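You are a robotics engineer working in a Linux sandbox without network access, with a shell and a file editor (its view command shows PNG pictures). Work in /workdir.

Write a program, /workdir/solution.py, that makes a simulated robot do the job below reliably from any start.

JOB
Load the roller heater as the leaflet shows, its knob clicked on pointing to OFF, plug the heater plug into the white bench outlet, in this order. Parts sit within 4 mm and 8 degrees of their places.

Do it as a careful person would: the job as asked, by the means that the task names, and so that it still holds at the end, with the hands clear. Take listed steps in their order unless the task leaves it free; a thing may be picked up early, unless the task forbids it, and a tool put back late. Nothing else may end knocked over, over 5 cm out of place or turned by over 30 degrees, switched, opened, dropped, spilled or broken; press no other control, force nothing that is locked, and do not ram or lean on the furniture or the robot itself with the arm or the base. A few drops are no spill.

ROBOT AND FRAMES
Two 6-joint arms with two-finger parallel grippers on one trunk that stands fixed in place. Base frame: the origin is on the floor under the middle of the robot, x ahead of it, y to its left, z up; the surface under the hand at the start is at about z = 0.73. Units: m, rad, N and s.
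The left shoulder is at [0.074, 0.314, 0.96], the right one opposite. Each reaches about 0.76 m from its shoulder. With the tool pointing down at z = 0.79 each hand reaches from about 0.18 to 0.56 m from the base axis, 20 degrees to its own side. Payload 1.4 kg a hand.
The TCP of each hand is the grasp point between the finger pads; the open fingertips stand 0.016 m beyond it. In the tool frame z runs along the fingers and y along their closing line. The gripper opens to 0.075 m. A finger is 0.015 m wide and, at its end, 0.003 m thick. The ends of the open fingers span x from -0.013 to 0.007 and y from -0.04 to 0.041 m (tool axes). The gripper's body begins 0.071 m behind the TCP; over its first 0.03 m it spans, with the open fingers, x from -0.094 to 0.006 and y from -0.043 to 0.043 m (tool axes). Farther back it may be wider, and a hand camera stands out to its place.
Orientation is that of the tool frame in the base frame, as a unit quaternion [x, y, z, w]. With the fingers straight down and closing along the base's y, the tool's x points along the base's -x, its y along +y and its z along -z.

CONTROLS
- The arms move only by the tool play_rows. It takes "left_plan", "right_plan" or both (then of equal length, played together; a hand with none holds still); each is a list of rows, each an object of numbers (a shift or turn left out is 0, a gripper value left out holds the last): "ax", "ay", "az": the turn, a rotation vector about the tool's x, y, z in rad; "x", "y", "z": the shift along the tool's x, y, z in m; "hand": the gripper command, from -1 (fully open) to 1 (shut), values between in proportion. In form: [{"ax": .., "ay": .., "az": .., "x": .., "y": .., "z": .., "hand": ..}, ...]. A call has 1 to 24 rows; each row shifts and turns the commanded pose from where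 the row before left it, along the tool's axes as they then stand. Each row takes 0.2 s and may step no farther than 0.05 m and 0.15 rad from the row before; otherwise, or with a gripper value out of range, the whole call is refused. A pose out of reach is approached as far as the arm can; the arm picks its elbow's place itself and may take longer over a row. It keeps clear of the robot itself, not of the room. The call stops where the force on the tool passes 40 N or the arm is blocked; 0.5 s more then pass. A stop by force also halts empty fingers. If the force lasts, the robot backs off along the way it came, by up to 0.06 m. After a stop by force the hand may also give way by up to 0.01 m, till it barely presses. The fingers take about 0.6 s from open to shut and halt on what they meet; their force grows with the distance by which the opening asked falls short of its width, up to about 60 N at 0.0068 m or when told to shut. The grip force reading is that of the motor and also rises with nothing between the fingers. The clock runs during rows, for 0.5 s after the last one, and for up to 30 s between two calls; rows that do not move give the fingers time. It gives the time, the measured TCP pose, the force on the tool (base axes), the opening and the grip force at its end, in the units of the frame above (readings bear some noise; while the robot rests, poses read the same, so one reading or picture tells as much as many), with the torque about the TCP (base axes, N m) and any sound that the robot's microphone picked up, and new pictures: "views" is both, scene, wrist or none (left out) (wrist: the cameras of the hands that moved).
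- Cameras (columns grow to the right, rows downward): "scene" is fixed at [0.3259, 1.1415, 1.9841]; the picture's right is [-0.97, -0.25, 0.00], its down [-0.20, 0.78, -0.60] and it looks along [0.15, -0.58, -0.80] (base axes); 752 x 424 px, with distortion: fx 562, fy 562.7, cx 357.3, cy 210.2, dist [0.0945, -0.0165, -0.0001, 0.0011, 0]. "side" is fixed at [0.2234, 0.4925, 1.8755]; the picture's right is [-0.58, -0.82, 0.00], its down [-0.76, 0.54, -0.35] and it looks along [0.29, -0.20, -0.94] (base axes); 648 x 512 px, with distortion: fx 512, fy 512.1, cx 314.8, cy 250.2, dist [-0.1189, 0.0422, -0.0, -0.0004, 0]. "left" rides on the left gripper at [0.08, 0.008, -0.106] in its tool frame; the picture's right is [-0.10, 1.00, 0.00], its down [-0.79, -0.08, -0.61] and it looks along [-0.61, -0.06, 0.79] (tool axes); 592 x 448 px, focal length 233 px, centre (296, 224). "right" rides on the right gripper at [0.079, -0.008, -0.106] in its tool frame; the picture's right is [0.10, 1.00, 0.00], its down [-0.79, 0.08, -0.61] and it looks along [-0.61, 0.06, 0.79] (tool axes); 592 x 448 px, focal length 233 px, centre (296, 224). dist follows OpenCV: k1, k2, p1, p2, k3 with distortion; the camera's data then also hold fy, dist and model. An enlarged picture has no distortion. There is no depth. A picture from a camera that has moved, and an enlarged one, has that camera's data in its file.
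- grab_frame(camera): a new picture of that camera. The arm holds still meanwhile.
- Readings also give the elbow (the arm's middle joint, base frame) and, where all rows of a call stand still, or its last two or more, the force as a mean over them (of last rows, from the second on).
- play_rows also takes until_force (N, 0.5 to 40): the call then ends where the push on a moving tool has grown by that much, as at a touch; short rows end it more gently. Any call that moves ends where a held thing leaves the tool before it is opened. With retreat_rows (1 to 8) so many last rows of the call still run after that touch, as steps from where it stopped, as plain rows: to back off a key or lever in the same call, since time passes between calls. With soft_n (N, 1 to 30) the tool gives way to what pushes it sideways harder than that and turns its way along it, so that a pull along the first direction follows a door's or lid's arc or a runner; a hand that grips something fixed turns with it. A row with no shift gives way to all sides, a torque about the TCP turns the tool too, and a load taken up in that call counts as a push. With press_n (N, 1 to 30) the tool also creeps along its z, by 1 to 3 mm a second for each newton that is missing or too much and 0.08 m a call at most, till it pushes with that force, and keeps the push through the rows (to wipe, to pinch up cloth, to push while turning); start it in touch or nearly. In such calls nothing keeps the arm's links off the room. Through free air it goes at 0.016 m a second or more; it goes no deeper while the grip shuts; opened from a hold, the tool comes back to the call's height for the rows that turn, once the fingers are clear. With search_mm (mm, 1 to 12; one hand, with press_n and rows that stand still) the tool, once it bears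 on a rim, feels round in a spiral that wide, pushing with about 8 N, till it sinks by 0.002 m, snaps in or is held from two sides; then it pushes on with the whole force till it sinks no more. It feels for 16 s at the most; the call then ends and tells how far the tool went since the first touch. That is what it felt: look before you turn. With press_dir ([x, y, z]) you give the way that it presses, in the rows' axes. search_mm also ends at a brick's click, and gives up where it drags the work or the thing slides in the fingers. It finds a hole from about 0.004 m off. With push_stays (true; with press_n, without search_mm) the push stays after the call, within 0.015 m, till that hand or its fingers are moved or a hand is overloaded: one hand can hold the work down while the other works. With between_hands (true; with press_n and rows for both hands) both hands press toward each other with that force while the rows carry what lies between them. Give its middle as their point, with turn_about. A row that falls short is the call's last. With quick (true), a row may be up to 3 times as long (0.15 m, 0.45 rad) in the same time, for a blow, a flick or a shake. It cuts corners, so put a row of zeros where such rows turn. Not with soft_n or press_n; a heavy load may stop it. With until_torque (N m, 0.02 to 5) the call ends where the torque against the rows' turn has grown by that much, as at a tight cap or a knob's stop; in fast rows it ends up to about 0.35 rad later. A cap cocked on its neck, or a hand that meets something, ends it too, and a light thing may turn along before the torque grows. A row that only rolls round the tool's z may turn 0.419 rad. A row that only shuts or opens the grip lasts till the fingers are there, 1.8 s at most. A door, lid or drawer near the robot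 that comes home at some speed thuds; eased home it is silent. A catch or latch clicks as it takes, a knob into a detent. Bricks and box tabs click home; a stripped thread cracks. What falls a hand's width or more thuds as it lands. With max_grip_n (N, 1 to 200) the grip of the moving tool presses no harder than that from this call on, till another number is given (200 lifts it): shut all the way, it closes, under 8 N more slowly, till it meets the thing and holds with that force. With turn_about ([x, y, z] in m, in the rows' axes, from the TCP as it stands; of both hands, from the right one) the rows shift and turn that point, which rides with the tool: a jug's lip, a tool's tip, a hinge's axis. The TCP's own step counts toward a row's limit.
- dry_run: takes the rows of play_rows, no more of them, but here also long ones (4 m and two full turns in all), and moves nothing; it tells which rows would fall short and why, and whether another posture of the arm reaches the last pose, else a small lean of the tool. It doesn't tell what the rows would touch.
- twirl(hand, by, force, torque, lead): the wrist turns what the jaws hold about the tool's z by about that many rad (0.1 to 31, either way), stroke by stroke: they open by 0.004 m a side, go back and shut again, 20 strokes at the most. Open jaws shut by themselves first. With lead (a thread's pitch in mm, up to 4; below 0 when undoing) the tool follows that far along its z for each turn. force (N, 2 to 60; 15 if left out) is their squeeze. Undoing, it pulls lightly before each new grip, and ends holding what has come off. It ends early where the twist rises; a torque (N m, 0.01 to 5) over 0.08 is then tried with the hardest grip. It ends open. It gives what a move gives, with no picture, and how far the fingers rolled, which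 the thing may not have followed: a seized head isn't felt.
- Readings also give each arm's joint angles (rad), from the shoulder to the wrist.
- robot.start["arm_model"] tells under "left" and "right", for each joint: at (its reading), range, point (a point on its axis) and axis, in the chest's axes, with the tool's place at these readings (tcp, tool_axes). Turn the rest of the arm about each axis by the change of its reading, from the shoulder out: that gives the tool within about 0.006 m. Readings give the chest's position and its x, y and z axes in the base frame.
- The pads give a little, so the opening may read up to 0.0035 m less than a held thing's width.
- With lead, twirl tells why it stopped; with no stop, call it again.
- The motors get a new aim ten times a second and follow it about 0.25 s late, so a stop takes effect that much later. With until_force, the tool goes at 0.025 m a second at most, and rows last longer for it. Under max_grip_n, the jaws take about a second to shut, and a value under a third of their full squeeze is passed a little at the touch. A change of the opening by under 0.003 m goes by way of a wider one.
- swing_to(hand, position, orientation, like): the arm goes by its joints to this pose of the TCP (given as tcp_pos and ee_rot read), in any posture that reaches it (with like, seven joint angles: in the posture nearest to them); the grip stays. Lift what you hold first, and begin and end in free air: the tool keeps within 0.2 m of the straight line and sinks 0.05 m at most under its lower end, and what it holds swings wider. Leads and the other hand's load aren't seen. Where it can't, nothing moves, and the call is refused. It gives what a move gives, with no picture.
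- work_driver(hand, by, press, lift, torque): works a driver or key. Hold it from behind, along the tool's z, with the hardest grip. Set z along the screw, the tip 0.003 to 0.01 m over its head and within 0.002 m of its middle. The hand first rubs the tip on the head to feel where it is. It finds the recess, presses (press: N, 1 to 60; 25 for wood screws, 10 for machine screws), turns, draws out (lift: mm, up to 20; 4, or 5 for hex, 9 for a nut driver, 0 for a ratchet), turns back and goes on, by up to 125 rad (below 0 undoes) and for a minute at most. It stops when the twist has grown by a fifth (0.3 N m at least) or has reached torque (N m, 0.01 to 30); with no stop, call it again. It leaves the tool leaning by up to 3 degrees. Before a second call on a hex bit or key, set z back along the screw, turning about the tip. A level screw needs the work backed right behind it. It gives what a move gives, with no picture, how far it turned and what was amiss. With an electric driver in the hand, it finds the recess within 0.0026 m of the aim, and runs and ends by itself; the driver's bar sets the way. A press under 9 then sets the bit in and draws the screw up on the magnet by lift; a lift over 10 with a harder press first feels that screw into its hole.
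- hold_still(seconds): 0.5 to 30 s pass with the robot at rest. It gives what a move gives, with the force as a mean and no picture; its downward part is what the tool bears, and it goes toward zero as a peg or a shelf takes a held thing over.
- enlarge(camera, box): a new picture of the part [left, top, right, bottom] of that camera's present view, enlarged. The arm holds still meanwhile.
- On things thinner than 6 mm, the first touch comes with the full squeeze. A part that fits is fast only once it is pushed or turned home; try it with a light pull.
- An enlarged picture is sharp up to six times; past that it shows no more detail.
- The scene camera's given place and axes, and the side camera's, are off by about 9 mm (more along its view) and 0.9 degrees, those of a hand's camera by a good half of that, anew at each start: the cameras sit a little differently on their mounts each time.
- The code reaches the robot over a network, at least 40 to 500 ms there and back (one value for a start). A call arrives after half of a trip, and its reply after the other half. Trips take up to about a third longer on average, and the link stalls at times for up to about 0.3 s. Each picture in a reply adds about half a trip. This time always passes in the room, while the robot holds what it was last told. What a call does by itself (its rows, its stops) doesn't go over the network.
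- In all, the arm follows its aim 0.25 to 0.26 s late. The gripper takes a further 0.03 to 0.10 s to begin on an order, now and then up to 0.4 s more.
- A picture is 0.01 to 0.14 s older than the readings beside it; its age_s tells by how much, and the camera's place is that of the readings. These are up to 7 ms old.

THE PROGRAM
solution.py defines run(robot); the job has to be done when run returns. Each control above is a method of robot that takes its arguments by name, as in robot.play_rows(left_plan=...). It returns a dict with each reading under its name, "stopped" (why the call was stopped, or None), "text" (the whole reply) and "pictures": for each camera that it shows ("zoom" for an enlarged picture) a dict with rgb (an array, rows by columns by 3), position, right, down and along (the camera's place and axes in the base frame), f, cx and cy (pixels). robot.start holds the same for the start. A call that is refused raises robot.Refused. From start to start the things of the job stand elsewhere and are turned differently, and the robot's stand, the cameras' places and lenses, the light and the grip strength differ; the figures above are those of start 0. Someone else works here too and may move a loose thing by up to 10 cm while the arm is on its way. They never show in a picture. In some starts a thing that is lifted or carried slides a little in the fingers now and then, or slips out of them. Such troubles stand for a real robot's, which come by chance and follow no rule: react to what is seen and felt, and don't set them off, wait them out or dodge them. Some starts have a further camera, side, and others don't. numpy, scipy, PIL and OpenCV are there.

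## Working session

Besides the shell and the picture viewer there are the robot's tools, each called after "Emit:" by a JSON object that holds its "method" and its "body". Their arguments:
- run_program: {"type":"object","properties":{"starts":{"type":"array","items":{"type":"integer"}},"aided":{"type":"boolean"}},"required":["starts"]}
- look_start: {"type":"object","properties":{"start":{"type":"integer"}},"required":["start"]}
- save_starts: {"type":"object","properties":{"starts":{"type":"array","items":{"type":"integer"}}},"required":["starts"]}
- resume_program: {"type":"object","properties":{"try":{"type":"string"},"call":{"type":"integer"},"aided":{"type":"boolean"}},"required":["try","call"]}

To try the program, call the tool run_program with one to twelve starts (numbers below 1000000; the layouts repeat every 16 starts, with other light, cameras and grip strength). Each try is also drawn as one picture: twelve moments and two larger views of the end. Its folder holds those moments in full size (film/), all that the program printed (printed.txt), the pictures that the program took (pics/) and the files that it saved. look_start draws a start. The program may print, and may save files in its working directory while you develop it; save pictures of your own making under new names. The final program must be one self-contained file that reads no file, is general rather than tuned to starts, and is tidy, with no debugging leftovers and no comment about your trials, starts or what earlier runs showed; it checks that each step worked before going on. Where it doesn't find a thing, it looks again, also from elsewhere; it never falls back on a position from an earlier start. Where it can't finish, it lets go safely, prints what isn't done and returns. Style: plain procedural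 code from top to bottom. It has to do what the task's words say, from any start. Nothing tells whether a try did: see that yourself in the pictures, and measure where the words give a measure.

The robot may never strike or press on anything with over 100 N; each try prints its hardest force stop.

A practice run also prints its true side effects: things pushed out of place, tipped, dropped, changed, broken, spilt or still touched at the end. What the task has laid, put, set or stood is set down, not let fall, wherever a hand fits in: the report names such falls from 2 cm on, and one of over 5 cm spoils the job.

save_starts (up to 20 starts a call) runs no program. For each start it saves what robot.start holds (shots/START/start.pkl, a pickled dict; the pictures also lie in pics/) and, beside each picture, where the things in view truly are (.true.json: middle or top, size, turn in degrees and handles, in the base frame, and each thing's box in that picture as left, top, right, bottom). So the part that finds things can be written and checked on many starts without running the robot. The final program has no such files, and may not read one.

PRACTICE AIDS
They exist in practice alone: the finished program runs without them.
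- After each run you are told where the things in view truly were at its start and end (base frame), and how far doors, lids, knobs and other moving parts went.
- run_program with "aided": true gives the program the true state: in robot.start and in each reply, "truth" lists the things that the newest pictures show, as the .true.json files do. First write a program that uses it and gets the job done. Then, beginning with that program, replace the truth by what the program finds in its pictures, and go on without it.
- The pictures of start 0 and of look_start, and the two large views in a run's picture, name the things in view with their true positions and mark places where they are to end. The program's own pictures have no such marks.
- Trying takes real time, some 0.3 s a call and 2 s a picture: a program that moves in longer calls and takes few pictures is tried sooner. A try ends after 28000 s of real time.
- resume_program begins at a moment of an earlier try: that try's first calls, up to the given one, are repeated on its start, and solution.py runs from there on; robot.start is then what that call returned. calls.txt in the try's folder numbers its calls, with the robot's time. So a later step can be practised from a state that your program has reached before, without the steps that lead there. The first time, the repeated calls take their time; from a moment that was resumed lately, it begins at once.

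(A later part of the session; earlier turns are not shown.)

View /workdir/tmp/a.png

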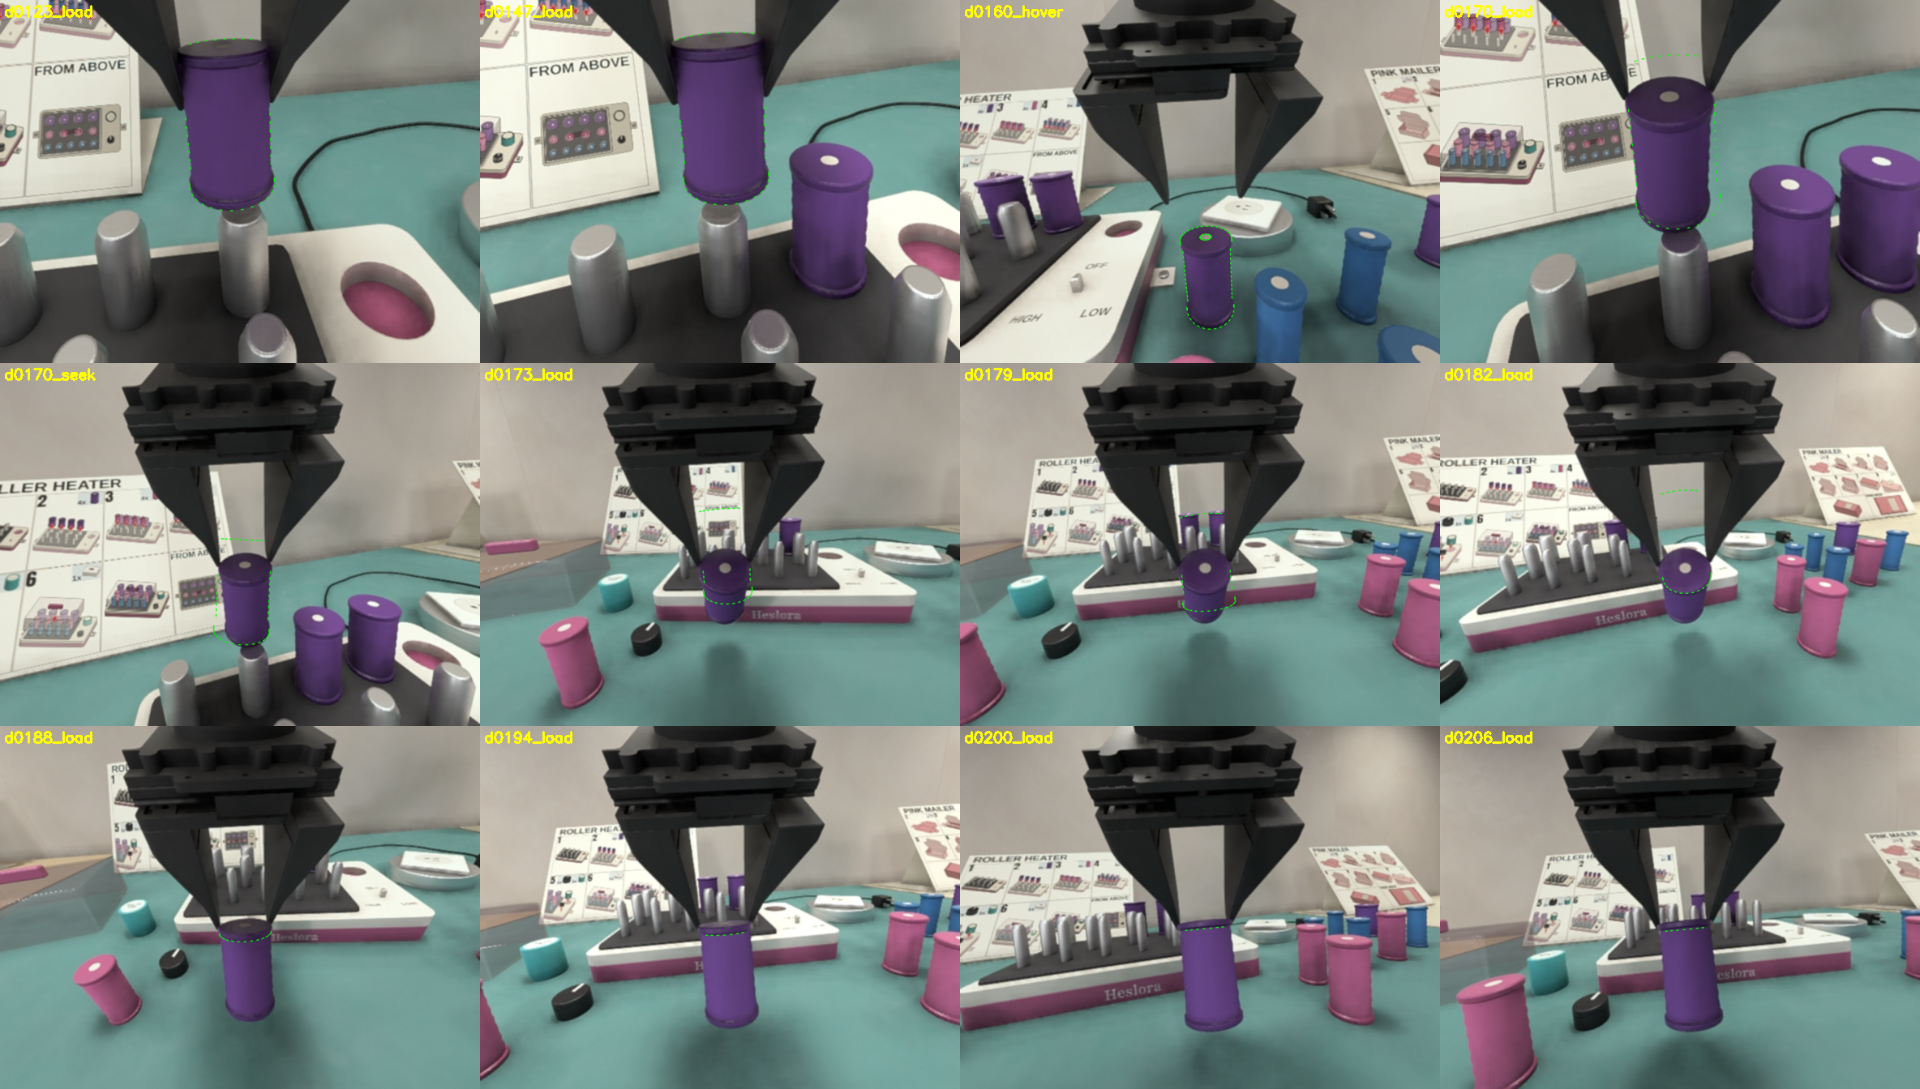

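```bash
cd /workdir; cat src/42_find.py; sed -n 100,323p src/30_vision.py
```

```text
# ---------------------------------------------------------------- finding the loose things

def colours_of(view):
    """Masks of the colours in a picture, judged against the bench's, and its brightness."""
    if "colours" not in view:
        logs = np.log(view["image"] + 2) - np.log(bench_colour(view) + 2).astype(np.float32)
        red, blue, light = logs[..., 0] - logs[..., 1], logs[..., 2] - logs[..., 1], logs[..., 1]
        grey = (red > 0.13) & (red < 0.6) & (blue > -0.2) & (blue < 0.28)
        masks = {"large": (red > 0.38) & (blue > 0.28) & (blue > 0.58 * red),
                 "medium": (red > 0.55) & (blue > 0.1) & (blue < 0.58 * red),
                 "small": (red < 0.2) & (blue > 0.18), "pot": (red < -0.22) & (blue < 0.16),
                 "bench": (np.abs(red) < 0.13) & (np.abs(blue) < 0.1),
                 "white": grey & (light > 0.1), "black": grey & (light < -0.25) | (light < -0.9) & (blue < 0.3),
                 "light": light, "seen": view["mask"] == 0}
        view["colours"] = {name: mask.astype(np.float32) for name, mask in masks.items()}
    return view["colours"]


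def flat_colours(view, grid, *names):
    pixels = project(view, grid).astype(np.float32)
    return [sample(colours_of(view)[name], pixels, outside=0) for name in names]


def bench_grid(view, height, cell, reach=0.42):
    """A level grid over the part of the bench that is near the camera."""
    eye = view["pose"][:2, 3]
    return level_grid(np.maximum(eye - reach, (0.18, -0.45)), np.minimum(eye + reach, (0.92, 0.92)),
                      BENCH_Z + height, cell)


def well_seen(view, points, fineness=1.7):
    """Which points the camera sees from near enough and steeply enough to tell what stands there."""
    sight = points - view["pose"][:3, 3]
    distance = np.linalg.norm(sight, axis=-1)
    return (distance < 0.45) & (-sight[..., 2] > fineness * distance ** 2) & (-sight[..., 2] > 0.2 * distance)


def outlines_in(mask):
    return cv2.findContours(mask.astype(np.uint8), cv2.RETR_EXTERNAL, cv2.CHAIN_APPROX_NONE)[0]


def patches_in(mask, grid):
    """The rectangles round the patches of a mask on a grid: middle, long side as a vector, and short side."""
    cell, found = grid[1, 0, 0] - grid[0, 0, 0], []
    for outline in outlines_in(mask):
        corners = cv2.boxPoints(cv2.minAreaRect(outline))[:, ::-1] * cell + grid[0, 0, :2]
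        short, long = sorted(np.diff(corners[:3], axis=0), key=np.linalg.norm)
        found.append((corners.mean(0), long, np.linalg.norm(short)))
    return found


def standing_rollers(view):
    """Kinds and rough poses of rollers, by the white dot in a coloured top."""
    cell = 0.002
    grid = bench_grid(view, ROUND["large"][1], cell)
    light, seen, *masks = flat_colours(view, grid, "light", "seen", *ROWS)
    dot = averaged(light, disc(0.003, cell)) - averaged(light, disc(0.01, cell, 0.006))
    dot = np.clip(dot / 0.3, 0, 1) + 0.1 * dot
    dot *= (averaged(seen, disc(0.01, cell)) > 0.9) & well_seen(view, grid)
    scores = np.array([dot * averaged(mask, disc(ROUND[kind][0] - 0.002, cell, 0.0065))
                       for kind, mask in zip(ROWS, masks)])
    return [(list(ROWS)[scores[:, i, j].argmax()], pose_at((*grid[i, j, :2], BENCH_Z)))
            for i, j in peaks(scores.max(0), 0.4, 0.02 / cell)]


def colour_of(kind):
    return {"knob": "black", "plug": "black", "cover": "medium"}.get(kind, kind)


def evidence(view, kind):
    """What a picture tells of a lost thing: "colour" is +1 for its colour, -1 for another, and 0 behind the hand,
    on known things of that colour and on what may be a white mark; "depth" is how far off the known things are.
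    """
    corners = np.transpose(combinations(*[(-1, 1)] * 3))
    bodies = [(colour_of(thing["kind"]), carried(thing["pose"], 1.3 * corners * HANDLE + HANDLE_Z * UP
                                                 if thing["kind"] == "cover" else points_of(thing["kind"])))
              for thing in WORLD["things"] if thing["state"] != "held"]
    bodies += [("black", corners * (radius, radius, (top - foot) / 2) + (x, y, (top + foot) / 2))
               for x, y, radius, foot, top in peg_posts()]
    colours = colours_of(view)
    colour = (2 * colours[colour_of(kind)] + colours["white"] - 1) * colours["seen"]
    depth = np.ones_like(colour)
    aways = [np.linalg.norm(points.mean(0) - view["pose"][:3, 3]) for _, points in bodies]
    for away, (name, points) in sorted(zip(aways, bodies), key=lambda body: -body[0]):
        if in_sight(view, points).any():
            paint(depth, view, points, away)
            if name == colour_of(kind):
                paint(colour, view, points, 0)
    if kind == "knob":
        paint(colour, view, carried(WORLD["heater"], corners * (PLATE_X, PLATE_Y, 0.002) + PLATE_Z * UP), 0)
    if kind == "pot":    # its label and its highlights lie within the outline of its colour
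        for outline in outlines_in(cv2.morphologyEx(colour, cv2.MORPH_CLOSE, np.ones((5, 5))) > 0):
            cv2.fillConvexPoly(colour, cv2.convexHull(outline), 1)
    return dict(view, colour=colour, depth=depth)


def inside_of(kind):
    """Points inside a round thing, or inside the handle of the cover."""
    if kind == "cover":
        return np.transpose(combinations((-0.7, 0.7), np.linspace(-0.95, 0.95, 6), (-0.7, 0.7))) * HANDLE + HANDLE_Z * UP
    radius, height = ROUND[kind]
    return np.vstack([ring([0, 0, z], radius - 0.0015, 10)[:, :3] for z in np.linspace(0.0015, height - 0.0015, 4)])


def lookalikes(kind):
    """Changes of a thing's pose that its colour doesn't show: swapped ends, or the cover rolled about its handle."""
    if kind == "cover":
        return [pose_at(HANDLE_Z * UP, (0, roll, 0)) @ pose_at(-HANDLE_Z * UP) for roll in np.linspace(-0.6, 0.6, 13)]
    return [pose_at(), turned_over(kind)]


def support_at(clues, points):
    """How much the evidence of some pictures speaks for the lost thing being at these points, from -1 to 1."""
    total = 0
    for clue in clues:
        pixels = project(clue, points)
        colour = sample(clue["colour"], pixels, outside=0)
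        hidden = np.linalg.norm(points - clue["pose"][:3, 3], axis=-1) > sample(clue["depth"], pixels)
        total = total + np.where(hidden, np.maximum(colour, 0), colour)
    return total / len(clues)


def has_colour(view, kind, pose):
    return support_at([evidence(view, kind)], carried(pose, inside_of(kind))).mean() > 0.1


def best_supported(clues, kind, fits):
    """The fit that edges and colour together speak for most, or None and 0."""
    return max((fit for fit in fits if fit[0] is not None), default=(None, 0),
               key=lambda fit: fit[1] + support_at(clues, carried(fit[0], inside_of(kind))).mean())


def likeliest(clues, kind, trials, places, count):
    """Of these trial poses of a thing, shifted to these places, those that its colour speaks for."""
    if not len(places):
        return []
    scores = np.array([support_at(clues, places[:, None] + carried(trial, inside_of(kind))).mean(1) for trial in trials])
    poses = []
    while scores.max() > 0.15 and len(poses) < count:
        k, best = np.unravel_index(scores.argmax(), scores.shape)
        poses.append(shifted(trials[k], places[best]))
        scores[k, np.linalg.norm(places - places[best], axis=1) < 0.03] = 0
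    return [pose @ change for pose in poses for change in lookalikes(kind)]


def fallen(view, kind):
    """Find a round thing on the bench by its colour alone; its ends may be swapped. Gives its fit, or None and 0."""
    radius, height = ROUND[kind]
    clues, grid = [evidence(view, kind)], bench_grid(view, min(radius, height / 2), 0.004)
    likely = (support_at(clues, grid) > 0.5) & well_seen(view, grid) & over_bench(grid) & off_heater(grid)
    trials = [pose_at(turn=yaw * UP) @ resting_poses(kind)[2] for yaw in np.arange(0, 180, 10) * DEGREE] + [pose_at()]
    poses = likeliest(clues, kind, trials, grid[likely] * [1, 1, 0] + BENCH_Z * UP, 6 if kind in ROWS else 20)
    fits = [fit_at_rest(view, kind, pose, widely=True) for pose in poses]
    return best_fit([(None, 0)] + [fit for fit in fits if off_heater(carried(fit[0], inside_of(kind))).mean() > 0.7])


def solids():
    """The known obstacles but the pegs, over which a hollow roller may have fallen."""
    return [found for found in known_obstacles() if found not in heater_blocks()[2:]]


def may_rest(kind, pose):
    """Whether a thing in this pose touches the bench, the heater or another thing, without being sunk into one."""
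    sunk = distances(carried(pose, inside_of(kind)), solids()) < -0.003
    return sunk.mean() < 0.15 and clearance(pose, points_of(kind), known_obstacles()) < 0.012


def perched(views, kind, near):
    """Find a thing that rests on or against others near a place, in pictures from several sides. Gives its fit."""
    clues, span = [evidence(view, kind) for view in views], np.arange(-0.24, 0.24, 0.004)
    heights, tilts = ((np.arange(0.08, 0.2, 0.004), np.arange(-48, 49, 12)) if kind == "cover" else
                      (np.arange(0.008, 0.14, 0.004), np.arange(6, 180, 12)))
    places = np.transpose(combinations(near[0] + span, near[1] + span, BENCH_Z + heights))
    support = support_at(clues, places) * over_bench(places) * (distances(places, solids()) > 0.006)
    order = np.argsort(-support)[:1500]
    trials = np.array([pose_at(turn=yaw * DEGREE * UP) @ pose_at(turn=(tilt * DEGREE, 0, 0))
                       for yaw, tilt in zip(*combinations(np.arange(0, 180, 12), tilts))])
    poses = likeliest(clues, kind, trials @ pose_at(-inside_of(kind).mean(0)), places[order[support[order] > 0.4]],
                      6 if kind == "cover" else 24)
    views, model, origin = (([tinted(view) for view in views], cover_edges, pose_at(HANDLE_Z * UP)) if kind == "cover"
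                            else (views, model_of(kind), pose_at()))
    fits = [fit_edges(views, model, pose @ origin, [0.005] * 3 + [0.15] * 3, np.geomspace(reach, 1.5, 7), posts() + peg_posts())
            for pose in poses for reach in (6, 14)]
    fits = [(pose @ inverse(origin), share) for pose, share, _ in fits if may_rest(kind, pose @ inverse(origin))]
    return best_supported(clues, kind, fits)


def shows_top(view, kind, pose):
    """Whether the end that this pose takes for a round thing's top bears the white mark of the top."""
    if kind == "knob":
        return pointer_yaw(view, pose)[1] > 0.4
    radius, height = ROUND[kind]
    if kind == "pot":
        return flat_colours(view, carried(pose, ring(height * UP, 0.6 * radius, 12)[:, :3]), "pot")[0].mean() < 0.5
    dot, rim = (np.median(flat_colours(view, carried(pose, ring(height * UP, size, 12)[:, :3]), "light"))
                for size in (0.0015, radius - 0.003))
    return dot > rim + 0.35


def standing_pots(view):
    """Rough poses of the pot, by its round white label."""
    cell = 0.002
    grid = bench_grid(view, ROUND["pot"][1], cell)
    white, seen = flat_colours(view, grid, "white", "seen")
    score = averaged(white, disc(0.016, cell)) - 1.5 * averaged(white, disc(0.024, cell, 0.018))
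    score *= (averaged(seen, disc(0.022, cell)) > 0.95) & well_seen(view, grid)
    return [("pot", pose_at((*grid[cell][:2], BENCH_Z))) for cell in peaks(score, 0.45, 0.03 / cell)]


def pointer_yaw(view, pose):
    """Where the white line on the top of a knob points, and how much brighter than the rest of it it is."""
    angles, radii = np.meshgrid(np.arange(0, 360, 3) * DEGREE, np.linspace(0.005, 0.0115, 5), indexing="ij")
    points = np.stack([radii * np.cos(angles), radii * np.sin(angles), 0 * radii + POINTER_Z], -1)
    light = flat_colours(view, carried(pose, points.reshape(-1, 3)), "light")[0].reshape(radii.shape).mean(1)
    light = sum(np.roll(light, k) for k in range(-2, 3)) / 5
    return angles[light.argmax(), 0], light.max() - np.median(light)


def dark_lumps(view, height, radius):
    """Places on the bench where something black of this size stands."""
    cell = 0.002
    grid = bench_grid(view, height, cell)
    top, seen = flat_colours(view, grid, "black", "seen")
    lump = np.minimum(top, flat_colours(view, grid - (height - 0.002) * UP, "black")[0])
    score = averaged(top + lump, disc(radius, cell)) / 2 - 1.5 * averaged(lump, disc(radius + 0.014, cell, radius + 0.006))
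    score *= (averaged(seen, disc(radius + 0.008, cell)) > 0.95) & well_seen(view, grid)
    return [pose_at((*grid[cell][:2], BENCH_Z)) for cell in peaks(score, 0.45, 0.03 / cell)]


def standing_knobs(view):
    found = []
    for pose in dark_lumps(view, ROUND["knob"][1], 0.014):
        yaw, contrast = pointer_yaw(view, pose)
        if contrast > 0.4:
            found.append(("knob", pose @ pose_at(turn=yaw * UP)))
    return found


def lying_plugs(view):
    """Rough poses of the plug, round pin up, by its black body between the cord and the bright pins."""
    found = []
    for lump in dark_lumps(view, 2 * PLUG[0], 0.012):
        trials = np.array([lump @ pose_at(turn=yaw * UP) @ resting_poses("plug")[0] for yaw in np.arange(0, 360, 5) * DEGREE])
        cord = [(0, 0, 2 * PLUG[2] + z) for z in np.linspace(0.004, 0.02, 5)]
        pins = [(*pin, -z) for pin in [ROUND_PIN] + BLADES for z in np.linspace(0.003, 0.015, 4)]
        black = flat_colours(view, carried(trials, cord), "black")[0].mean(1)
        metal = 1 - sum(flat_colours(view, carried(trials, pins), "black", "bench")).mean(1)
        found.append(("plug", trials[(black + 2 * metal).argmax()]))
    return found


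def covers(view):
    """Rough poses of the cover, by its pink handle."""
    grid = bench_grid(view, HANDLE_Z, 0.002, 0.5)
    pink = (flat_colours(view, grid, "medium")[0] > 0.5) & well_seen(view, grid, 1.0)
    return [("cover", pose_at((*middle, BENCH_Z), np.arctan2(-long[0], long[1]) * UP))
            for middle, long, short in patches_in(pink, grid) if 0.06 < np.linalg.norm(long) < 0.125 and 0.01 < short < 0.07]


def outlets(view):
    """Rough poses of the outlet, by three dark holes in a white plate."""
    cell = 0.001
    rough = bench_grid(view, OUTLET_Z, 0.004)
    white = averaged(flat_colours(view, rough, "white")[0], disc(0.036, 0.004)) * well_seen(view, rough)
    found = []
    for middle in [rough[place] for place in peaks(white, 0.8, 15)[:6]]:
        grid = level_grid(middle - 0.04, middle + 0.04, middle[2], cell)
        light = flat_colours(view, grid, "light")[0]
        dark = np.clip(averaged(light, disc(0.005, cell, 0.0035)) - averaged(light, disc(0.0015, cell)), -1, 0.5)
        trials = [pose_at(turn=yaw * UP) for yaw in np.arange(0, 360, 6) * DEGREE]
        scores = np.array([np.min([np.roll(dark, -np.round(carried(trial, (*hole, 0))[:2] / cell).astype(int), (0, 1))
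                                   for hole in [ROUND_PIN] + BLADES], 0)[15:-15, 15:-15] for trial in trials])
        for k in np.argsort(-scores.max((1, 2)))[:1]:
            if scores[k].max() > 0.05:
                place = grid[15:, 15:][np.unravel_index(scores[k].argmax(), scores[k].shape)]
                found += [("outlet", shifted(trials[(k + third * 20) % 60], place)) for third in range(3)]
    return found


def posts(but=None):
    """The upright round things, as far as they hide others."""
    return [(*thing["pose"][:2, 3], ROUND[thing["kind"]][0], thing["pose"][2, 3],
             thing["pose"][2, 3] + ROUND[thing["kind"]][1])
            for thing in WORLD["things"] if thing is not but and thing["kind"] in ROUND and upright(thing["pose"])
            and thing["state"] != "held"]


def peg_posts():
    return [(*carried(WORLD["heater"], (x, y, 0))[:2], ROWS[kind]["peg"] + 0.001, BENCH_Z, BENCH_Z + PEG_TOP)
            for kind, x, y in PEGS]


def tinted(view):
    """A picture of how pink things are, in which the clear cover shows best."""
    pink = cv2.GaussianBlur(view["image"] @ np.float32([2.5, -5, 2.5]), (0, 0), 0.7)
    on_handle = cv2.dilate((pink > 100).astype(np.uint8), np.ones((7, 7)))
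    return dict(view, image=np.dstack([pink] * 3), mask=view["mask"] * (1 - on_handle))


def fit_cover(view, pose, spread, axes):
    """Fit the cover. If it isn't where expected, its handle is sought first."""
    view, handle, loose = tinted(view), pose @ pose_at(HANDLE_Z * UP), 0.25 * spread[5]
    best, share = fit_or_seek(view, cover_edges, handle, spread, 0.004, (), axes, enough=0)
    if share < 0.9:
        handle = fit_or_seek(dict(view, image=view["image"] / 3), handle_edges, handle, [0.006] * 3 + [0.003, 0.003, loose],
                             0.01, (), enough=0.9)[0]
        for tip, turn in ((0, 0), (0, -loose), (0, loose), (-0.035, 0), (0.035, 0)):
            fitted, met = fit_or_seek(view, cover_edges, handle @ pose_at(turn=(0, tip, turn)), spread, 0.004, (), axes, enough=0)
            if met > max(share + 0.02 + 1.5 * abs(tip), 0.55):
                best, share = fitted, met
    return best @ pose_at(-HANDLE_Z * UP), share


def fit_thing(view, kind, pose, spread, search=0.004, but=None, axes=AXES, enough=0.75):
    """Fit a thing's edges from a pose that is off by about search. Gives the pose and the share of edges met."""
    if kind == "cover":
        return fit_cover(view, pose, spread, axes)
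    return fit_or_seek(view, model_of(kind), pose, spread, search, posts(but) + peg_posts(), axes, enough)



def laid_flat(view, grid):
    """The picture's colours at the points of a grid, and where the grid is in sight."""
    pixels = project(view, grid)
    return sample(view["image"], pixels), sample(view["mask"], pixels, outside=255) == 0


def disc(radius, cell, hole=-1.0):
    """A filter that averages over a disc or a ring."""
    span = np.arange(-int(radius / cell) - 1, int(radius / cell) + 2) * cell
    distance = np.hypot(span[:, None], span[None, :])
    weights = np.clip((radius - distance) / cell + 0.5, 0, 1) * np.clip((distance - hole) / cell + 0.5, 0, 1)
    return (weights / weights.sum()).astype(np.float32)


def averaged(image, kernel):
    return cv2.filter2D(image.astype(np.float32), -1, kernel, borderType=cv2.BORDER_CONSTANT)


def peaks(score, least, apart):
    """Cells of the highest scores, at least so many cells apart, best first."""
    score = np.array(score, np.float32)
    found = []
    while score.max() > least and len(found) < 30:
        cell = np.unravel_index(score.argmax(), score.shape)
        found.append(cell)
        cv2.circle(score, (int(cell[1]), int(cell[0])), int(apart), -1e9, -1)
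    return found


# ---------------------------------------------------------------- fitting a model's edges to pictures
# A model is a function of the eye's place that gives the edges seen from there, one row for each sample:
# point, direction along the edge, outward direction, and +1 if it is brighter outside, -1 if darker, else 0.

def edges(points, along, outward, contrast=0):
    points = np.atleast_2d(points)
    return np.hstack([points, np.broadcast_to(along, points.shape), np.broadcast_to(outward, points.shape),
                      np.full((len(points), 1), contrast)])


def line(start, end, outward, count, contrast=0):
    start, end = np.array(start, float), np.array(end, float)
    points = start + (end - start) * ((np.arange(count) + 0.5) / count)[:, None]
    return edges(points, unit(end - start), np.array(outward, float), contrast)


def ring(centre, radius, count, contrast=0):
    angles = (np.arange(count) + 0.5) * 2 * np.pi / count
    outward = np.stack([np.cos(angles), np.sin(angles), 0 * angles], 1)
    return edges(centre + radius * outward, outward[:, [1, 0, 2]] * [-1, 1, 0], outward, contrast)


def rectangle(x0, x1, y0, y1, z, corner, counts, contrast=0):
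    return np.vstack([line([x, y0 + corner, z], [x, y1 - corner, z], [sign, 0, 0], counts[0], contrast)
                      for x, sign in ((x0, -1), (x1, 1))] +
                     [line([x0 + corner, y, z], [x1 - corner, y, z], [0, sign, 0], counts[1], contrast)
                      for y, sign in ((y0, -1), (y1, 1))])


def flanks(x, y, radius, z0, z1, eye, count, contrast=0):
    """The two outlines of an upright cylinder."""
    toward = np.arctan2(eye[1] - y, eye[0] - x)
    spread = np.arccos(min(radius / max(np.hypot(eye[0] - x, eye[1] - y), 1e-6), 1))
    sides = [np.array([np.cos(angle), np.sin(angle), 0]) for angle in (toward - spread, toward + spread)]
    return np.vstack([line(radius * side + [x, y, z0], radius * side + [x, y, z1], side, count, contrast)
                      for side in sides])


def box_outline(centre, half, rounding, eye, count, contrast=0):
    """The outline of a box with rounded edges."""
    inner, rows = np.array(half) - rounding, [np.zeros((0, 10))]
    for along, a, b in ((0, 1, 2), (1, 2, 0), (2, 0, 1)):
        for signs in ((-1, -1), (-1, 1), (1, -1), (1, 1)):
            middle = np.array(centre, float)
            middle[[a, b]] += inner[[a, b]] * signs
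            sight = eye - middle
            spread = np.arccos(min(rounding / max(np.hypot(sight[a], sight[b]), 1e-6), 1))
            for angle in np.arctan2(sight[b], sight[a]) + np.array([-spread, spread]):
                if np.cos(angle) * signs[0] > 0 and np.sin(angle) * signs[1] > 0:
                    outward, end = np.cos(angle) * AXES[a] + np.sin(angle) * AXES[b], inner[along] * AXES[along]
                    start = middle + rounding * outward
                    rows.append(line(start - end, start + end, outward, count[along], contrast))
    return np.vstack(rows)


def facing(rows, eye):
    return ((eye - rows[:, :3]) * rows[:, 6:9]).sum(1) > 0


def behind_box(rows, eye, centre, half):
    sight = np.linspace(0.0005, 0.15, 100)[:, None, None] * unit(eye - rows[:, :3]) + rows[:, :3]
    return (np.abs(sight - centre) < half).all(2).any(0)


def behind_posts(points, eye, posts):
    """Which points are hidden by upright cylinders (x, y, radius, foot, top) that they are no part of."""
    if len(posts) == 0:
        return np.zeros(len(points), bool)
    x, y, radius, foot, top = np.asarray(posts, float).T
    dx, dy, dz = (eye - points).T[:, :, None]
    px, py, pz = points[:, 0, None] - x, points[:, 1, None] - y, points[:, 2, None]
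    a, b, squared = dx * dx + dy * dy + 1e-12, px * dx + py * dy, px * px + py * py
    root = np.sqrt(np.maximum(b * b - a * (squared - (radius + 0.0005) ** 2), 0))
    dz = np.where(np.abs(dz) < 1e-6, 1e-6, dz)
    at_foot, at_top = (foot - pz) / dz, (top + 0.0005 - pz) / dz
    enters = np.maximum(np.maximum((-b - root) / a, np.minimum(at_foot, at_top)), 0)
    leaves = np.minimum(np.minimum((-b + root) / a, np.maximum(at_foot, at_top)), 1)
    own = (squared < (radius + 0.0015) ** 2) & (pz > foot - 0.001) & (pz < top + 0.001)
    own &= (squared > (radius - 0.0015) ** 2) | (pz > top - 0.001)
    return ((leaves > enters) & ~own).any(1)


def edges_in(view, model, pose, posts=()):
    """A model's visible edges: their rows, pixels and outward normals in the picture."""
    eye = view["pose"][:3, 3]
    rows = model(carried(inverse(pose), eye))
    points = carried(pose, rows[:, :3])
    seen = in_sight(view, points) & ~behind_posts(points, eye, posts)
    rows, points = rows[seen], points[seen]
    pixels = project(view, points)
    along, outward = (project(view, points + 1e-4 * rows[:, k:k + 3] @ pose[:3, :3].T) - pixels for k in (3, 6))
    normals = unit(along[:, ::-1] * [-1, 1])
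    return rows, pixels, normals * np.where((outward * normals).sum(1) < 0, -1, 1)[:, None]


def nearest_edges(view, pixels, normals, contrast, reach):
    """Along each normal: how many pixels away the best edge within reach lies, and its strength."""
    steps = np.arange(-int(2 * reach) - 3, int(2 * reach) + 4) / 2
    across = pixels[:, None] + normals[:, None] * steps[None, :, None]
    along = normals[:, None, ::-1] * [-1, 1]
    colours = sum(sample(view["image"], across + k * along) for k in (-1.2, 0, 1.2)) / 3
    slope, steps = (colours[:, 3:] - colours[:, :-3]) / 1.5, (steps[3:] + steps[:-3]) / 2
    strength = np.where(contrast[:, None] * slope.sum(2) < 0, 0, np.linalg.norm(slope, axis=2) / 3 ** 0.5)
    peak = (strength[:, 1:-1] >= strength[:, 2:]) & (strength[:, 1:-1] > strength[:, :-2])
    nearness = np.exp(-0.5 * (steps[1:-1] / (0.7 * reach)) ** 2)
    best = (np.sqrt(np.minimum(strength[:, 1:-1], 40)) * peak * nearness).argmax(1) + 1
    row = np.arange(len(pixels))
    before, top, after = (strength[row, best + k] for k in (-1, 0, 1))
    fraction = np.clip(0.5 * (before - after) / np.minimum(before - 2 * top + after, -1e-6), -1, 1)
    return steps[best] + fraction / 2, top * peak[row, best - 1]


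def fit_edges(views, model, pose, spread, reaches=(8, 5, 3, 2, 1.5), posts=(), axes=AXES, faint=2.0):
    """Move a model, by about spread at most along and about the axes, till its edges lie on those in the pictures.

    Gives the pose, the share of the visible edges that were met, and the information matrix of the pose.
    """
    weight = np.kron(np.eye(2), axes) / np.asarray(spread, float)
    start, prior = pose, weight @ weight.T
    for reach in reaches:
        matches = []
        for view in views:
            rows, pixels, normals = edges_in(view, model, pose, posts)
            if len(rows) >= 6:
                away, strength = nearest_edges(view, pixels, normals, rows[:, 9], reach)
                matches.append((view, rows[:, :3], pixels + normals * away[:, None], normals,
                                np.clip((strength - faint) / (3 * faint), 0, 1)))
        if not matches:
            return start, 0.0, prior
        trust = np.concatenate([match[4] for match in matches])
        for sharpness in (2.5, 3.0, 3.5, 4.0):
            slopes, misses = [], []
            for view, local, targets, normals, _ in matches:
                points = carried(pose, local)
                pixels = project(view, points)
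                camera = view["pose"][:3, :3]
                depth = (points - view["pose"][:3, 3]) @ camera[:, 2]
                slope = np.c_[normals * view["f"], -((pixels - view["centre"]) * normals).sum(1)] @ camera.T
                slope /= depth[:, None]
                slopes.append(np.hstack([slope, np.cross(points - pose[:3, 3], slope)]))
                misses.append(((targets - pixels) * normals).sum(1))
            slopes, misses = np.vstack(slopes), np.concatenate(misses)
            scale = max(0.5, reach / sharpness)
            weights = trust / (1 + (misses / scale) ** 2) ** 2 / (2 * scale) ** 2
            information = slopes.T @ (slopes * weights[:, None]) + prior
            pose = nudged(pose, np.linalg.solve(information,
                                                slopes.T @ (weights * misses) - prior @ change_to(pose, start)))
    return pose, float(((np.abs(misses) < 0.8) & (trust > 0)).mean()), information


def best_fit(fits):
    return max(fits, key=lambda fit: fit[1])


def fit_or_seek(view, model, pose, spread, search, posts, axes=AXES, enough=0.75):
    """Fit a model that should be off by search at most; if that goes badly, seek it three times as far off."""
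    widest = max(search * view["f"] / np.linalg.norm(pose[:3, 3] - view["pose"][:3, 3]), 3)
    reaches = np.geomspace(widest, 1.5, 2 + int(np.log(widest / 1.5) / 0.45))
    fitted, share, _ = fit_edges([view], model, pose, spread, reaches, posts, axes)
    if share < enough:
        shift = (swung_onto_edges(view, model, pose, 2 * int(1.5 * widest), posts=posts) - pose)[:3, 3]
        second, second_share, _ = fit_edges([view], model, shifted(pose, shift), spread, reaches, posts, axes)
        if second_share > share:
            return second, second_share
    return fitted, share


def swung_onto_edges(view, model, pose, span, rolls=(0.0,), posts=()):
    """Coarse search: swing the model about the camera, by up to span pixels, onto the picture's edges."""
    soft = cv2.GaussianBlur(view["image"], (0, 0), 1.4)
    gradient = np.dstack([cv2.Sobel(soft, cv2.CV_32F, 1, 0), cv2.Sobel(soft, cv2.CV_32F, 0, 1)]) / 24
    gradient = np.pad(gradient, ((span, span), (span, span), (0, 0)))
    steps = np.arange(0, 2 * span + 1, 2)
    eye = pose_at(view["pose"][:3, 3])
    best, best_score = pose, -1
    for roll in rolls:
        rolled = eye @ pose_at(turn=roll * unit(pose[:3, 3] - eye[:3, 3])) @ inverse(eye) @ pose
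        rows, pixels, normals = edges_in(view, model, rolled, posts)
        if len(rows) < 6:
            continue
        score = np.zeros((len(steps), len(steps)))
        for (column, row), (nx, ny), contrast in zip(np.round(pixels).astype(int), normals, rows[:, 9]):
            patch = gradient[row:row + 2 * span + 1:2, column:column + 2 * span + 1:2]
            across, along = patch[..., :3] * nx + patch[..., 3:] * ny, patch[..., 3:] * nx - patch[..., :3] * ny
            strength = np.maximum((np.abs(across) - np.abs(along)).sum(2), 0)
            score += strength / (strength + 6) * (contrast * across.sum(2) >= 0) / len(rows)
        if score.max() > best_score:
            row, column = np.unravel_index(score.argmax(), score.shape)
            middle = pixels.mean(0)
            swing = np.cross(ray(view, middle), ray(view, middle + steps[[column, row]] - span))
            best, best_score = eye @ pose_at(turn=swing) @ inverse(eye) @ rolled, score.max()
    return best
```

```bash
cd /workdir; sed -n 1,26p src/35_move.py; sed -n 41,290p src/35_move.py; cat src/90_run.py
```

```text
# ---------------------------------------------------------------- moving

OPEN_GAP = 0.075
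SWING_PLAY = 0.0018    # backlash of the first joint, which no weight takes up
EVERYWHERE = (0.6, 0.3, 0, 0.5, 0.9, 0)    # the ground plan of an obstacle that covers all within reach
UNEXPLORED = [(*EVERYWHERE, BENCH_Z + 0.105)]    # as high as anything on the bench


def take_readings(reply):
    heard = reply["text"].partition("heard:")[2].partition("\n")[0]
    if "snap" in heard or "pop" in heard:
        WORLD["clicked"] = heard.rfind("snap") > heard.rfind("pop")
    for hand, arm in ARMS.items():
        arm["raw"] = pose_at(reply[hand + "_tcp_pos"], Rotation.from_quat(reply[hand + "_ee_rot"]).as_rotvec())
        joints = joints_for(hand, arm["raw"])
        arm["swing"] = np.clip(arm.get("swing", joints[0]), joints[0] - SWING_PLAY, joints[0] + SWING_PLAY)
        arm["read"] = chain(hand, np.r_[arm["swing"], joints[1:]])[0]
        arm["joints"] = reply[hand + "_joint angles"]
        arm["gap"] = reply[hand + "_finger_gap"]
        arm["force"] = np.array(reply[hand + "_wrist_force"])
        slipped = f"({hand} hand): the held thing left the tool" in (reply.get("stopped") or "")
        if arm["load"] is not None and (slipped or arm["gap"] < arm["load"]["width"] - 0.008):
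            note("lost", hand, arm["load"]["kind"], arm["gap"], tool_of(hand)[:3, 3])  #DBG
            note_fall(hand)


def play(robot, hand, commands, gap=None, leash=0.025, **options):
    """Take the commanded pose through these poses, one a row, as long as the arm follows. Gives the last reply."""
    arm = ARMS[hand]
    for first in range(0, len(commands), 24):
        rows = []
        for command in commands[first:first + 24]:
            step = inverse(arm["command"]) @ command
            values = np.r_[step[:3, 3], Rotation.from_matrix(step[:3, :3]).as_rotvec()]
            rows.append(dict(zip(("x", "y", "z", "ax", "ay", "az"), values.tolist())))
            arm["command"] = command
        if gap is not None:
            rows[0]["hand"] = float(np.clip(1 - 2 * gap / OPEN_GAP, -1, 1))
        reply = robot.play_rows(**{hand + "_plan": rows}, **options)
        take_readings(reply)
        if reply["stopped"] or "out of reach" in reply["text"]:
            arm.update(command=arm["read"], lag=np.zeros(6), unsure=True)
            note("resync", hand, reply["stopped"], arm["force"])  #DBG
            break
        if np.linalg.norm((arm["read"] - arm["command"])[:3, 3]) > leash + 0.012 * weight_in(hand):
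            arm["unsure"] = True
            note("astray", hand, change_to(arm["read"], arm["command"]) * 1e3, arm["force"])  #DBG
            break
    return reply


def follow(robot, hand, stretches, speed=0.2, gap=None, **options):
    """Follow stretches of true tool poses, easing into and out of each. Gives the last reply."""
    arm = ARMS[hand]
    commands = [arm["command"]]
    for stretch in stretches:
        aims = [nudged(pose, arm["lag"]) for pose in command_for(hand, stretch)]
        poses = np.array([commands[-1]] + aims)
        changes = change_to(poses[1:], poses[:-1])
        lengths = np.max([np.linalg.norm(changes[:, :3], axis=1), np.linalg.norm(changes[:, 3:], axis=1) / 3.2,
                          np.abs(np.diff(joints_for(hand, poses), axis=0)).max(1) / 5], 0)
        marks = np.r_[0, np.cumsum(lengths + 1e-9)]
        count = int(np.ceil(1.45 * marks[-1] / (0.2 * speed)))
        time = np.arange(1, count + 1) / count
        for mark in marks[-1] * (0.25 * time + 0.75 * np.sin(time * np.pi / 2) ** 2) * (1 - 1e-9):
            k = min(np.searchsorted(marks, mark), len(changes)) - 1
            commands.append(nudged(poses[k], changes[k] * (mark - marks[k]) / (marks[k + 1] - marks[k])))
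    return play(robot, hand, commands[1:] + commands[-1:], gap, **options)


def move(robot, hand, goal, speed=0.12, gap=None, **options):
    """Go straight to a true pose. Tells whether nothing stopped the move."""
    return not follow(robot, hand, [goal[None]], speed, gap, **options)["stopped"]


def settle(robot, hand, goal, tolerance=0.0008, tries=3, back=UP, too_high=0.003):
    """Come down to rest at a pose in spite of the joints' friction, by coming in anew with a corrected aim."""
    if not move(robot, hand, goal, 0.08):
        return False
    for attempt in range(tries + 1):
        miss = change_to(goal, tool_of(hand))
        note("settle", hand, attempt, miss * 1e3)  #DBG
        there = np.linalg.norm(miss[:2]) < tolerance and -too_high < miss[2] < max(tolerance, 0.003)
        if there or attempt == tries or np.linalg.norm(miss[:3]) > 0.016:
            break
        ARMS[hand]["lag"] = ARMS[hand]["lag"] + miss * [0.9, 0.9, 0.7, 0.7, 0.7, 0.7]
        if follow(robot, hand, [shifted(goal, 0.011 * back)[None], goal[None]], 0.06)["stopped"]:
            return False
    return np.linalg.norm(miss[:3]) < 0.006


def set_gap(robot, hand, gap):
    play(robot, hand, [ARMS[hand]["command"]], gap)


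def grip(robot, hand, force):
    """Shut the fingers and give the width that they hold."""
    play(robot, hand, [ARMS[hand]["command"]] * 2, 0.0, max_grip_n=force)
    return ARMS[hand]["gap"]


# ---------------------------------------------------------------- keeping clear of things
# An obstacle is an upright block with round corners: x, y, yaw, half length, half width, corner radius, top.

def hand_points(hand, gap):
    """Points on the surface of the hand and its camera, in the tool's frame."""
    heights, backs, thicknesses = np.array(FINGER[::-1]).T
    points = []
    for z in (0.016, 0.009, 0.001, -0.009, -0.02, -0.032, -0.045, -0.058):
        back, thick = np.interp(z, heights, backs), np.interp(z, heights, thicknesses)
        points += [(x, sign * (gap / 2 + y), z) for x in np.linspace(back, 0.006, 2 + int((0.006 - back) / 0.014))
                   for y in (0, thick) for sign in (-1, 1)]
    for z, wide in ((-0.068, max(gap / 2 + 0.028, 0.044)), (-0.09, 0.044)):
        points += [(x, y, z) for x in (-0.094, 0.007) for y in np.linspace(-wide, wide, 9)]
        points += [(x, y, z) for x in np.linspace(-0.08, -0.008, 5) for y in (-wide, wide)]
    points += [(x, y, -0.068) for x in np.linspace(-0.074, -0.013, 4) for y in np.linspace(-0.03, 0.03, 4)]
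    points += [(0.03 * np.cos(a) - TOOL_SIDE, 0.03 * np.sin(a), z) for a in np.arange(8) * np.pi / 4
               for z in (-0.12, -0.16, -0.2)]
    mount = ARMS[hand]["mount"]
    camera = carried(mount, np.transpose(combinations((-0.011, 0, 0.011), (-0.011, 0.011), (-0.022, 0))))
    rod = np.linspace((-0.01, 0, -0.125), camera.mean(0), 9)
    return np.vstack([points, camera, rod + (0, 0, 0.005)])


def distances(points, obstacles):
    """For each point, how far it is from the nearest obstacle or the bench; below zero inside one."""
    points = np.asarray(points, np.float32)
    result = points[..., 2] - BENCH_Z
    low, high = points.reshape(-1, 3).min(0), points.reshape(-1, 3).max(0)
    for x, y, yaw, length, width, radius, top in np.asarray(obstacles).tolist():
        size = length + width + radius + 0.03
        if top < low[2] - 0.03 or not (low[0] - size < x < high[0] + size and low[1] - size < y < high[1] + size):
            continue
        near = points[..., 2] < top + 0.03
        dx, dy, dz = (points[near] - np.float32([x, y, top])).T
        a = np.abs(dx * np.cos(yaw) + dy * np.sin(yaw)) - length
        b = np.abs(dy * np.cos(yaw) - dx * np.sin(yaw)) - width
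        side = np.hypot(np.maximum(a, 0), np.maximum(b, 0)) + np.minimum(np.maximum(a, b), 0) - radius
        away = np.hypot(np.maximum(side, 0), np.maximum(dz, 0)) + np.minimum(np.maximum(side, dz), 0)
        result[near] = np.minimum(result[near], away)
    return np.minimum(result, 0.03)


def clearance(poses, points, obstacles):
    return distances(carried(poses, points), obstacles).min(-1)


def block(pose, length, width, radius, top, centre=(0, 0)):
    return (*carried(pose, (*centre, 0))[:2], yaw_of(pose), length, width, radius, top)


def heater_blocks():
    heater = WORLD["heater"]
    body = block(heater, BODY_X - 0.015, (BODY_Y[1] - BODY_Y[0]) / 2 - 0.015, 0.015, heater[2, 3] + BODY_Z,
                 (0, sum(BODY_Y) / 2))
    return [body, block(heater, PLATE_X, PLATE_Y, 0, heater[2, 3] + PLATE_Z)] + [
        block(heater, 0, 0, ROWS[kind]["peg"], heater[2, 3] + PEG_TOP, (x, y)) for kind, x, y in PEGS]


def known_obstacles(but=None):
    """The heater, the leaflet behind it and all things that are not in a hand, but this one."""
    found = heater_blocks() + [block(WORLD["heater"], *LEAFLET)]
    for thing in WORLD["things"]:
        if thing is not but and thing["state"] != "held":
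            found += blocks_of(thing)
    return found


def obstacles(but=None):
    return known_obstacles(but) + WORLD["unexplored"]


def raised(hand, pose, level):
    """The pose lifted to a level, and drawn in toward the shoulder as far as that takes."""
    inward = unit((SHOULDER[hand] - pose[:3, 3]) * [1, 1, 0])
    if level <= pose[2, 3]:
        return pose
    trials = np.array([shifted(pose, (level - pose[2, 3]) * UP + draw * inward) for draw in np.arange(0, 0.1, 0.004)])
    return trials[(joint_room(hand, trials) > min(joint_room(hand, pose), 0) - 1e-6).argmax()]


def anything_moved():
    """Someone may have moved a loose thing to anywhere, so the whole bench counts as covered with the tallest."""
    heights = [ROUND[thing["kind"]][1] for thing in WORLD["things"] if thing["kind"] in ROUND and thing["state"] == "loose"]
    return [(*EVERYWHERE, BENCH_Z + max(heights + [0.015]) - 0.007)]


def kept_low(arcs, clear):
    """From arcs one above the other, the highest of them clear all along: a way that rises only where it has to."""
    needs = len(arcs) - np.cumprod(clear[::-1], 0).sum(0)
    places = np.arange(len(needs))
    return arcs[(needs - np.maximum(np.abs(places[:, None] - places) - 1, 0)).max(1), places]


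def way_between(hand, start, goal, gap):
    """Stretches up, over and down that keep the hand and its load clear of everything, or None."""
    load = ARMS[hand]["load"]
    points = np.vstack([hand_points(hand, gap)] + ([] if load is None else [carried(load["offset"], points_of(load["kind"]))]))
    blocks, least_room = obstacles() + anything_moved(), min(joint_room(hand, start), 0) - 0.06
    count = 6 + int(np.abs(joints_for(hand, goal) - joints_for(hand, start)).max() / 0.04)
    for needed in (0.029, 0.02, 0.01)[not weight_in(hand):]:
        arcs, clear = [], []
        for level in np.arange(min(start[2, 3], goal[2, 3]), max(start[2, 3], goal[2, 3]) + 0.2, 0.01):
            ends = joints_for(hand, np.array([raised(hand, start, level), raised(hand, goal, level)]))
            arcs.append(chain(hand, np.linspace(*ends, count))[0])
            clear.append((joint_room(hand, arcs[-1]) > least_room) & (clearance(arcs[-1], points, blocks) >= needed))
            if clear[-1].all():
                arc = arcs[-1] if load is None else kept_low(np.array(arcs), np.array(clear))
                up, down = (abs((one - two)[2, 3]) > 0.002 for one, two in ((arc[0], start), (arc[-1], goal)))
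                return [arc[:1]] * int(up) + [arc[1:]] + [goal[None]] * int(down)
    return None


def drawn_in(hand, pose):
    return shifted(pose, 0.1 * unit((SHOULDER[hand] - pose[:3, 3]) * [1, 1, 0]) + 0.03 * UP)


def way_to(hand, goal, gap):
    """A clear way from here to a goal, if need be by way of poses nearer to the robot, or None."""
    start = tool_of(hand)
    back, ahead = drawn_in(hand, start), drawn_in(hand, goal)
    for stops in ([], [ahead], [back], [back, ahead], [rest_pose(hand)], [back, rest_pose(hand), ahead]):
        legs = [way_between(hand, *ends, gap) for ends in zip([start] + stops, stops + [goal])]
        if all(legs):
            return sum(legs, [])
    return None


def travel(robot, hand, goal, gap=None):
    """Go to a true pose by a clear way, gently with a load, and anew if a row falls short. Tells whether it got there."""
    arm = ARMS[hand]
    for _ in range(4):
        way = way_to(hand, goal, max(arm["gap"], gap or 0))
        if way is None:
            note("no way", hand, goal[:3, 3])  #DBG
            return False
        arm["lag"] = np.zeros(6)
        reply = follow(robot, hand, way, 0.2 if arm["load"] is None else 0.12, gap)
        if reply["stopped"]:
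            return False
        if np.linalg.norm((tool_of(hand) - goal)[:3, 3]) < 0.04:
            if arm["unsure"]:
                renew_command(robot, hand, command_for(hand, goal))
            return np.linalg.norm((tool_of(hand) - goal)[:3, 3]) < 0.02
        if "out of reach" not in reply["text"]:
            break
    return False


def renew_command(robot, hand, command):
    """In free air, set the commanded pose outright, since stops and pressing have moved it by an unknown bit."""
    arm = ARMS[hand]
    note("renew", change_to(arm["read"], command) * 1e3)  #DBG
    try:
        take_readings(robot.swing_to(hand=hand, position=command[:3, 3].tolist(), like=list(arm["joints"]),
                                     orientation=Rotation.from_matrix(command[:3, :3]).as_quat().tolist()))
    except robot.Refused:
        note("refused")  #DBG
        return
    note("renewed", change_to(arm["read"], command) * 1e3)  #DBG
    arm.update(command=command, unsure=False)


def rest_pose(hand):
    side = 1 if hand == "left" else -1
    return tool_pose((0.25, 0.52 * side, 0.98), 0.5 * side, 0.0)


def park(robot, hand):
    return np.linalg.norm((rest_pose(hand) - tool_of(hand))[:3, 3]) < 0.03 or travel(robot, hand, rest_pose(hand))


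def other(hand):
    return "right" if hand == "left" else "left"


# ---------------------------------------------------------------- the job

def carry_out(step, robot, *details):
    """Do a step; if it breaks off on an error, begin it anew from where the arms are. Tells whether it worked."""
    for _ in range(3):
        try:
            return step(robot, *details)
        except Exception as error:
            note(__import__("traceback").format_exc())  #DBG
            print("A step broke off:", repr(error))
            for arm in ARMS.values():
                arm.update(command=arm["read"], unsure=True)
    return False


def run(robot):
    parts = PEGS + [("knob", *SHAFT), ("pot", *WELL), ("cover", 0, 0)]
    begin(robot.start)
    if carry_out(survey, robot):
        for _ in range(3):
            carry_out(fetch_from_behind, robot)
        while parts and carry_out(load_part, robot, *parts[0]):
            parts.pop(0)
            dump("state")  #DBG
    plugged_in = not parts and carry_out(plug_in, robot)
    for hand in ARMS:
        for step in (put_away, park, put_away, park):
            carry_out(step, robot, hand)
        if ARMS[hand]["load"] is not None:
            print(f"The {hand} hand found no place for what it holds.")
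    if plugged_in:
        print("The heater is loaded and plugged in.")
    else:
        print("Not in place:", ", ".join([name_of(kind) for kind, _, _ in parts] + ["plug"]))
```

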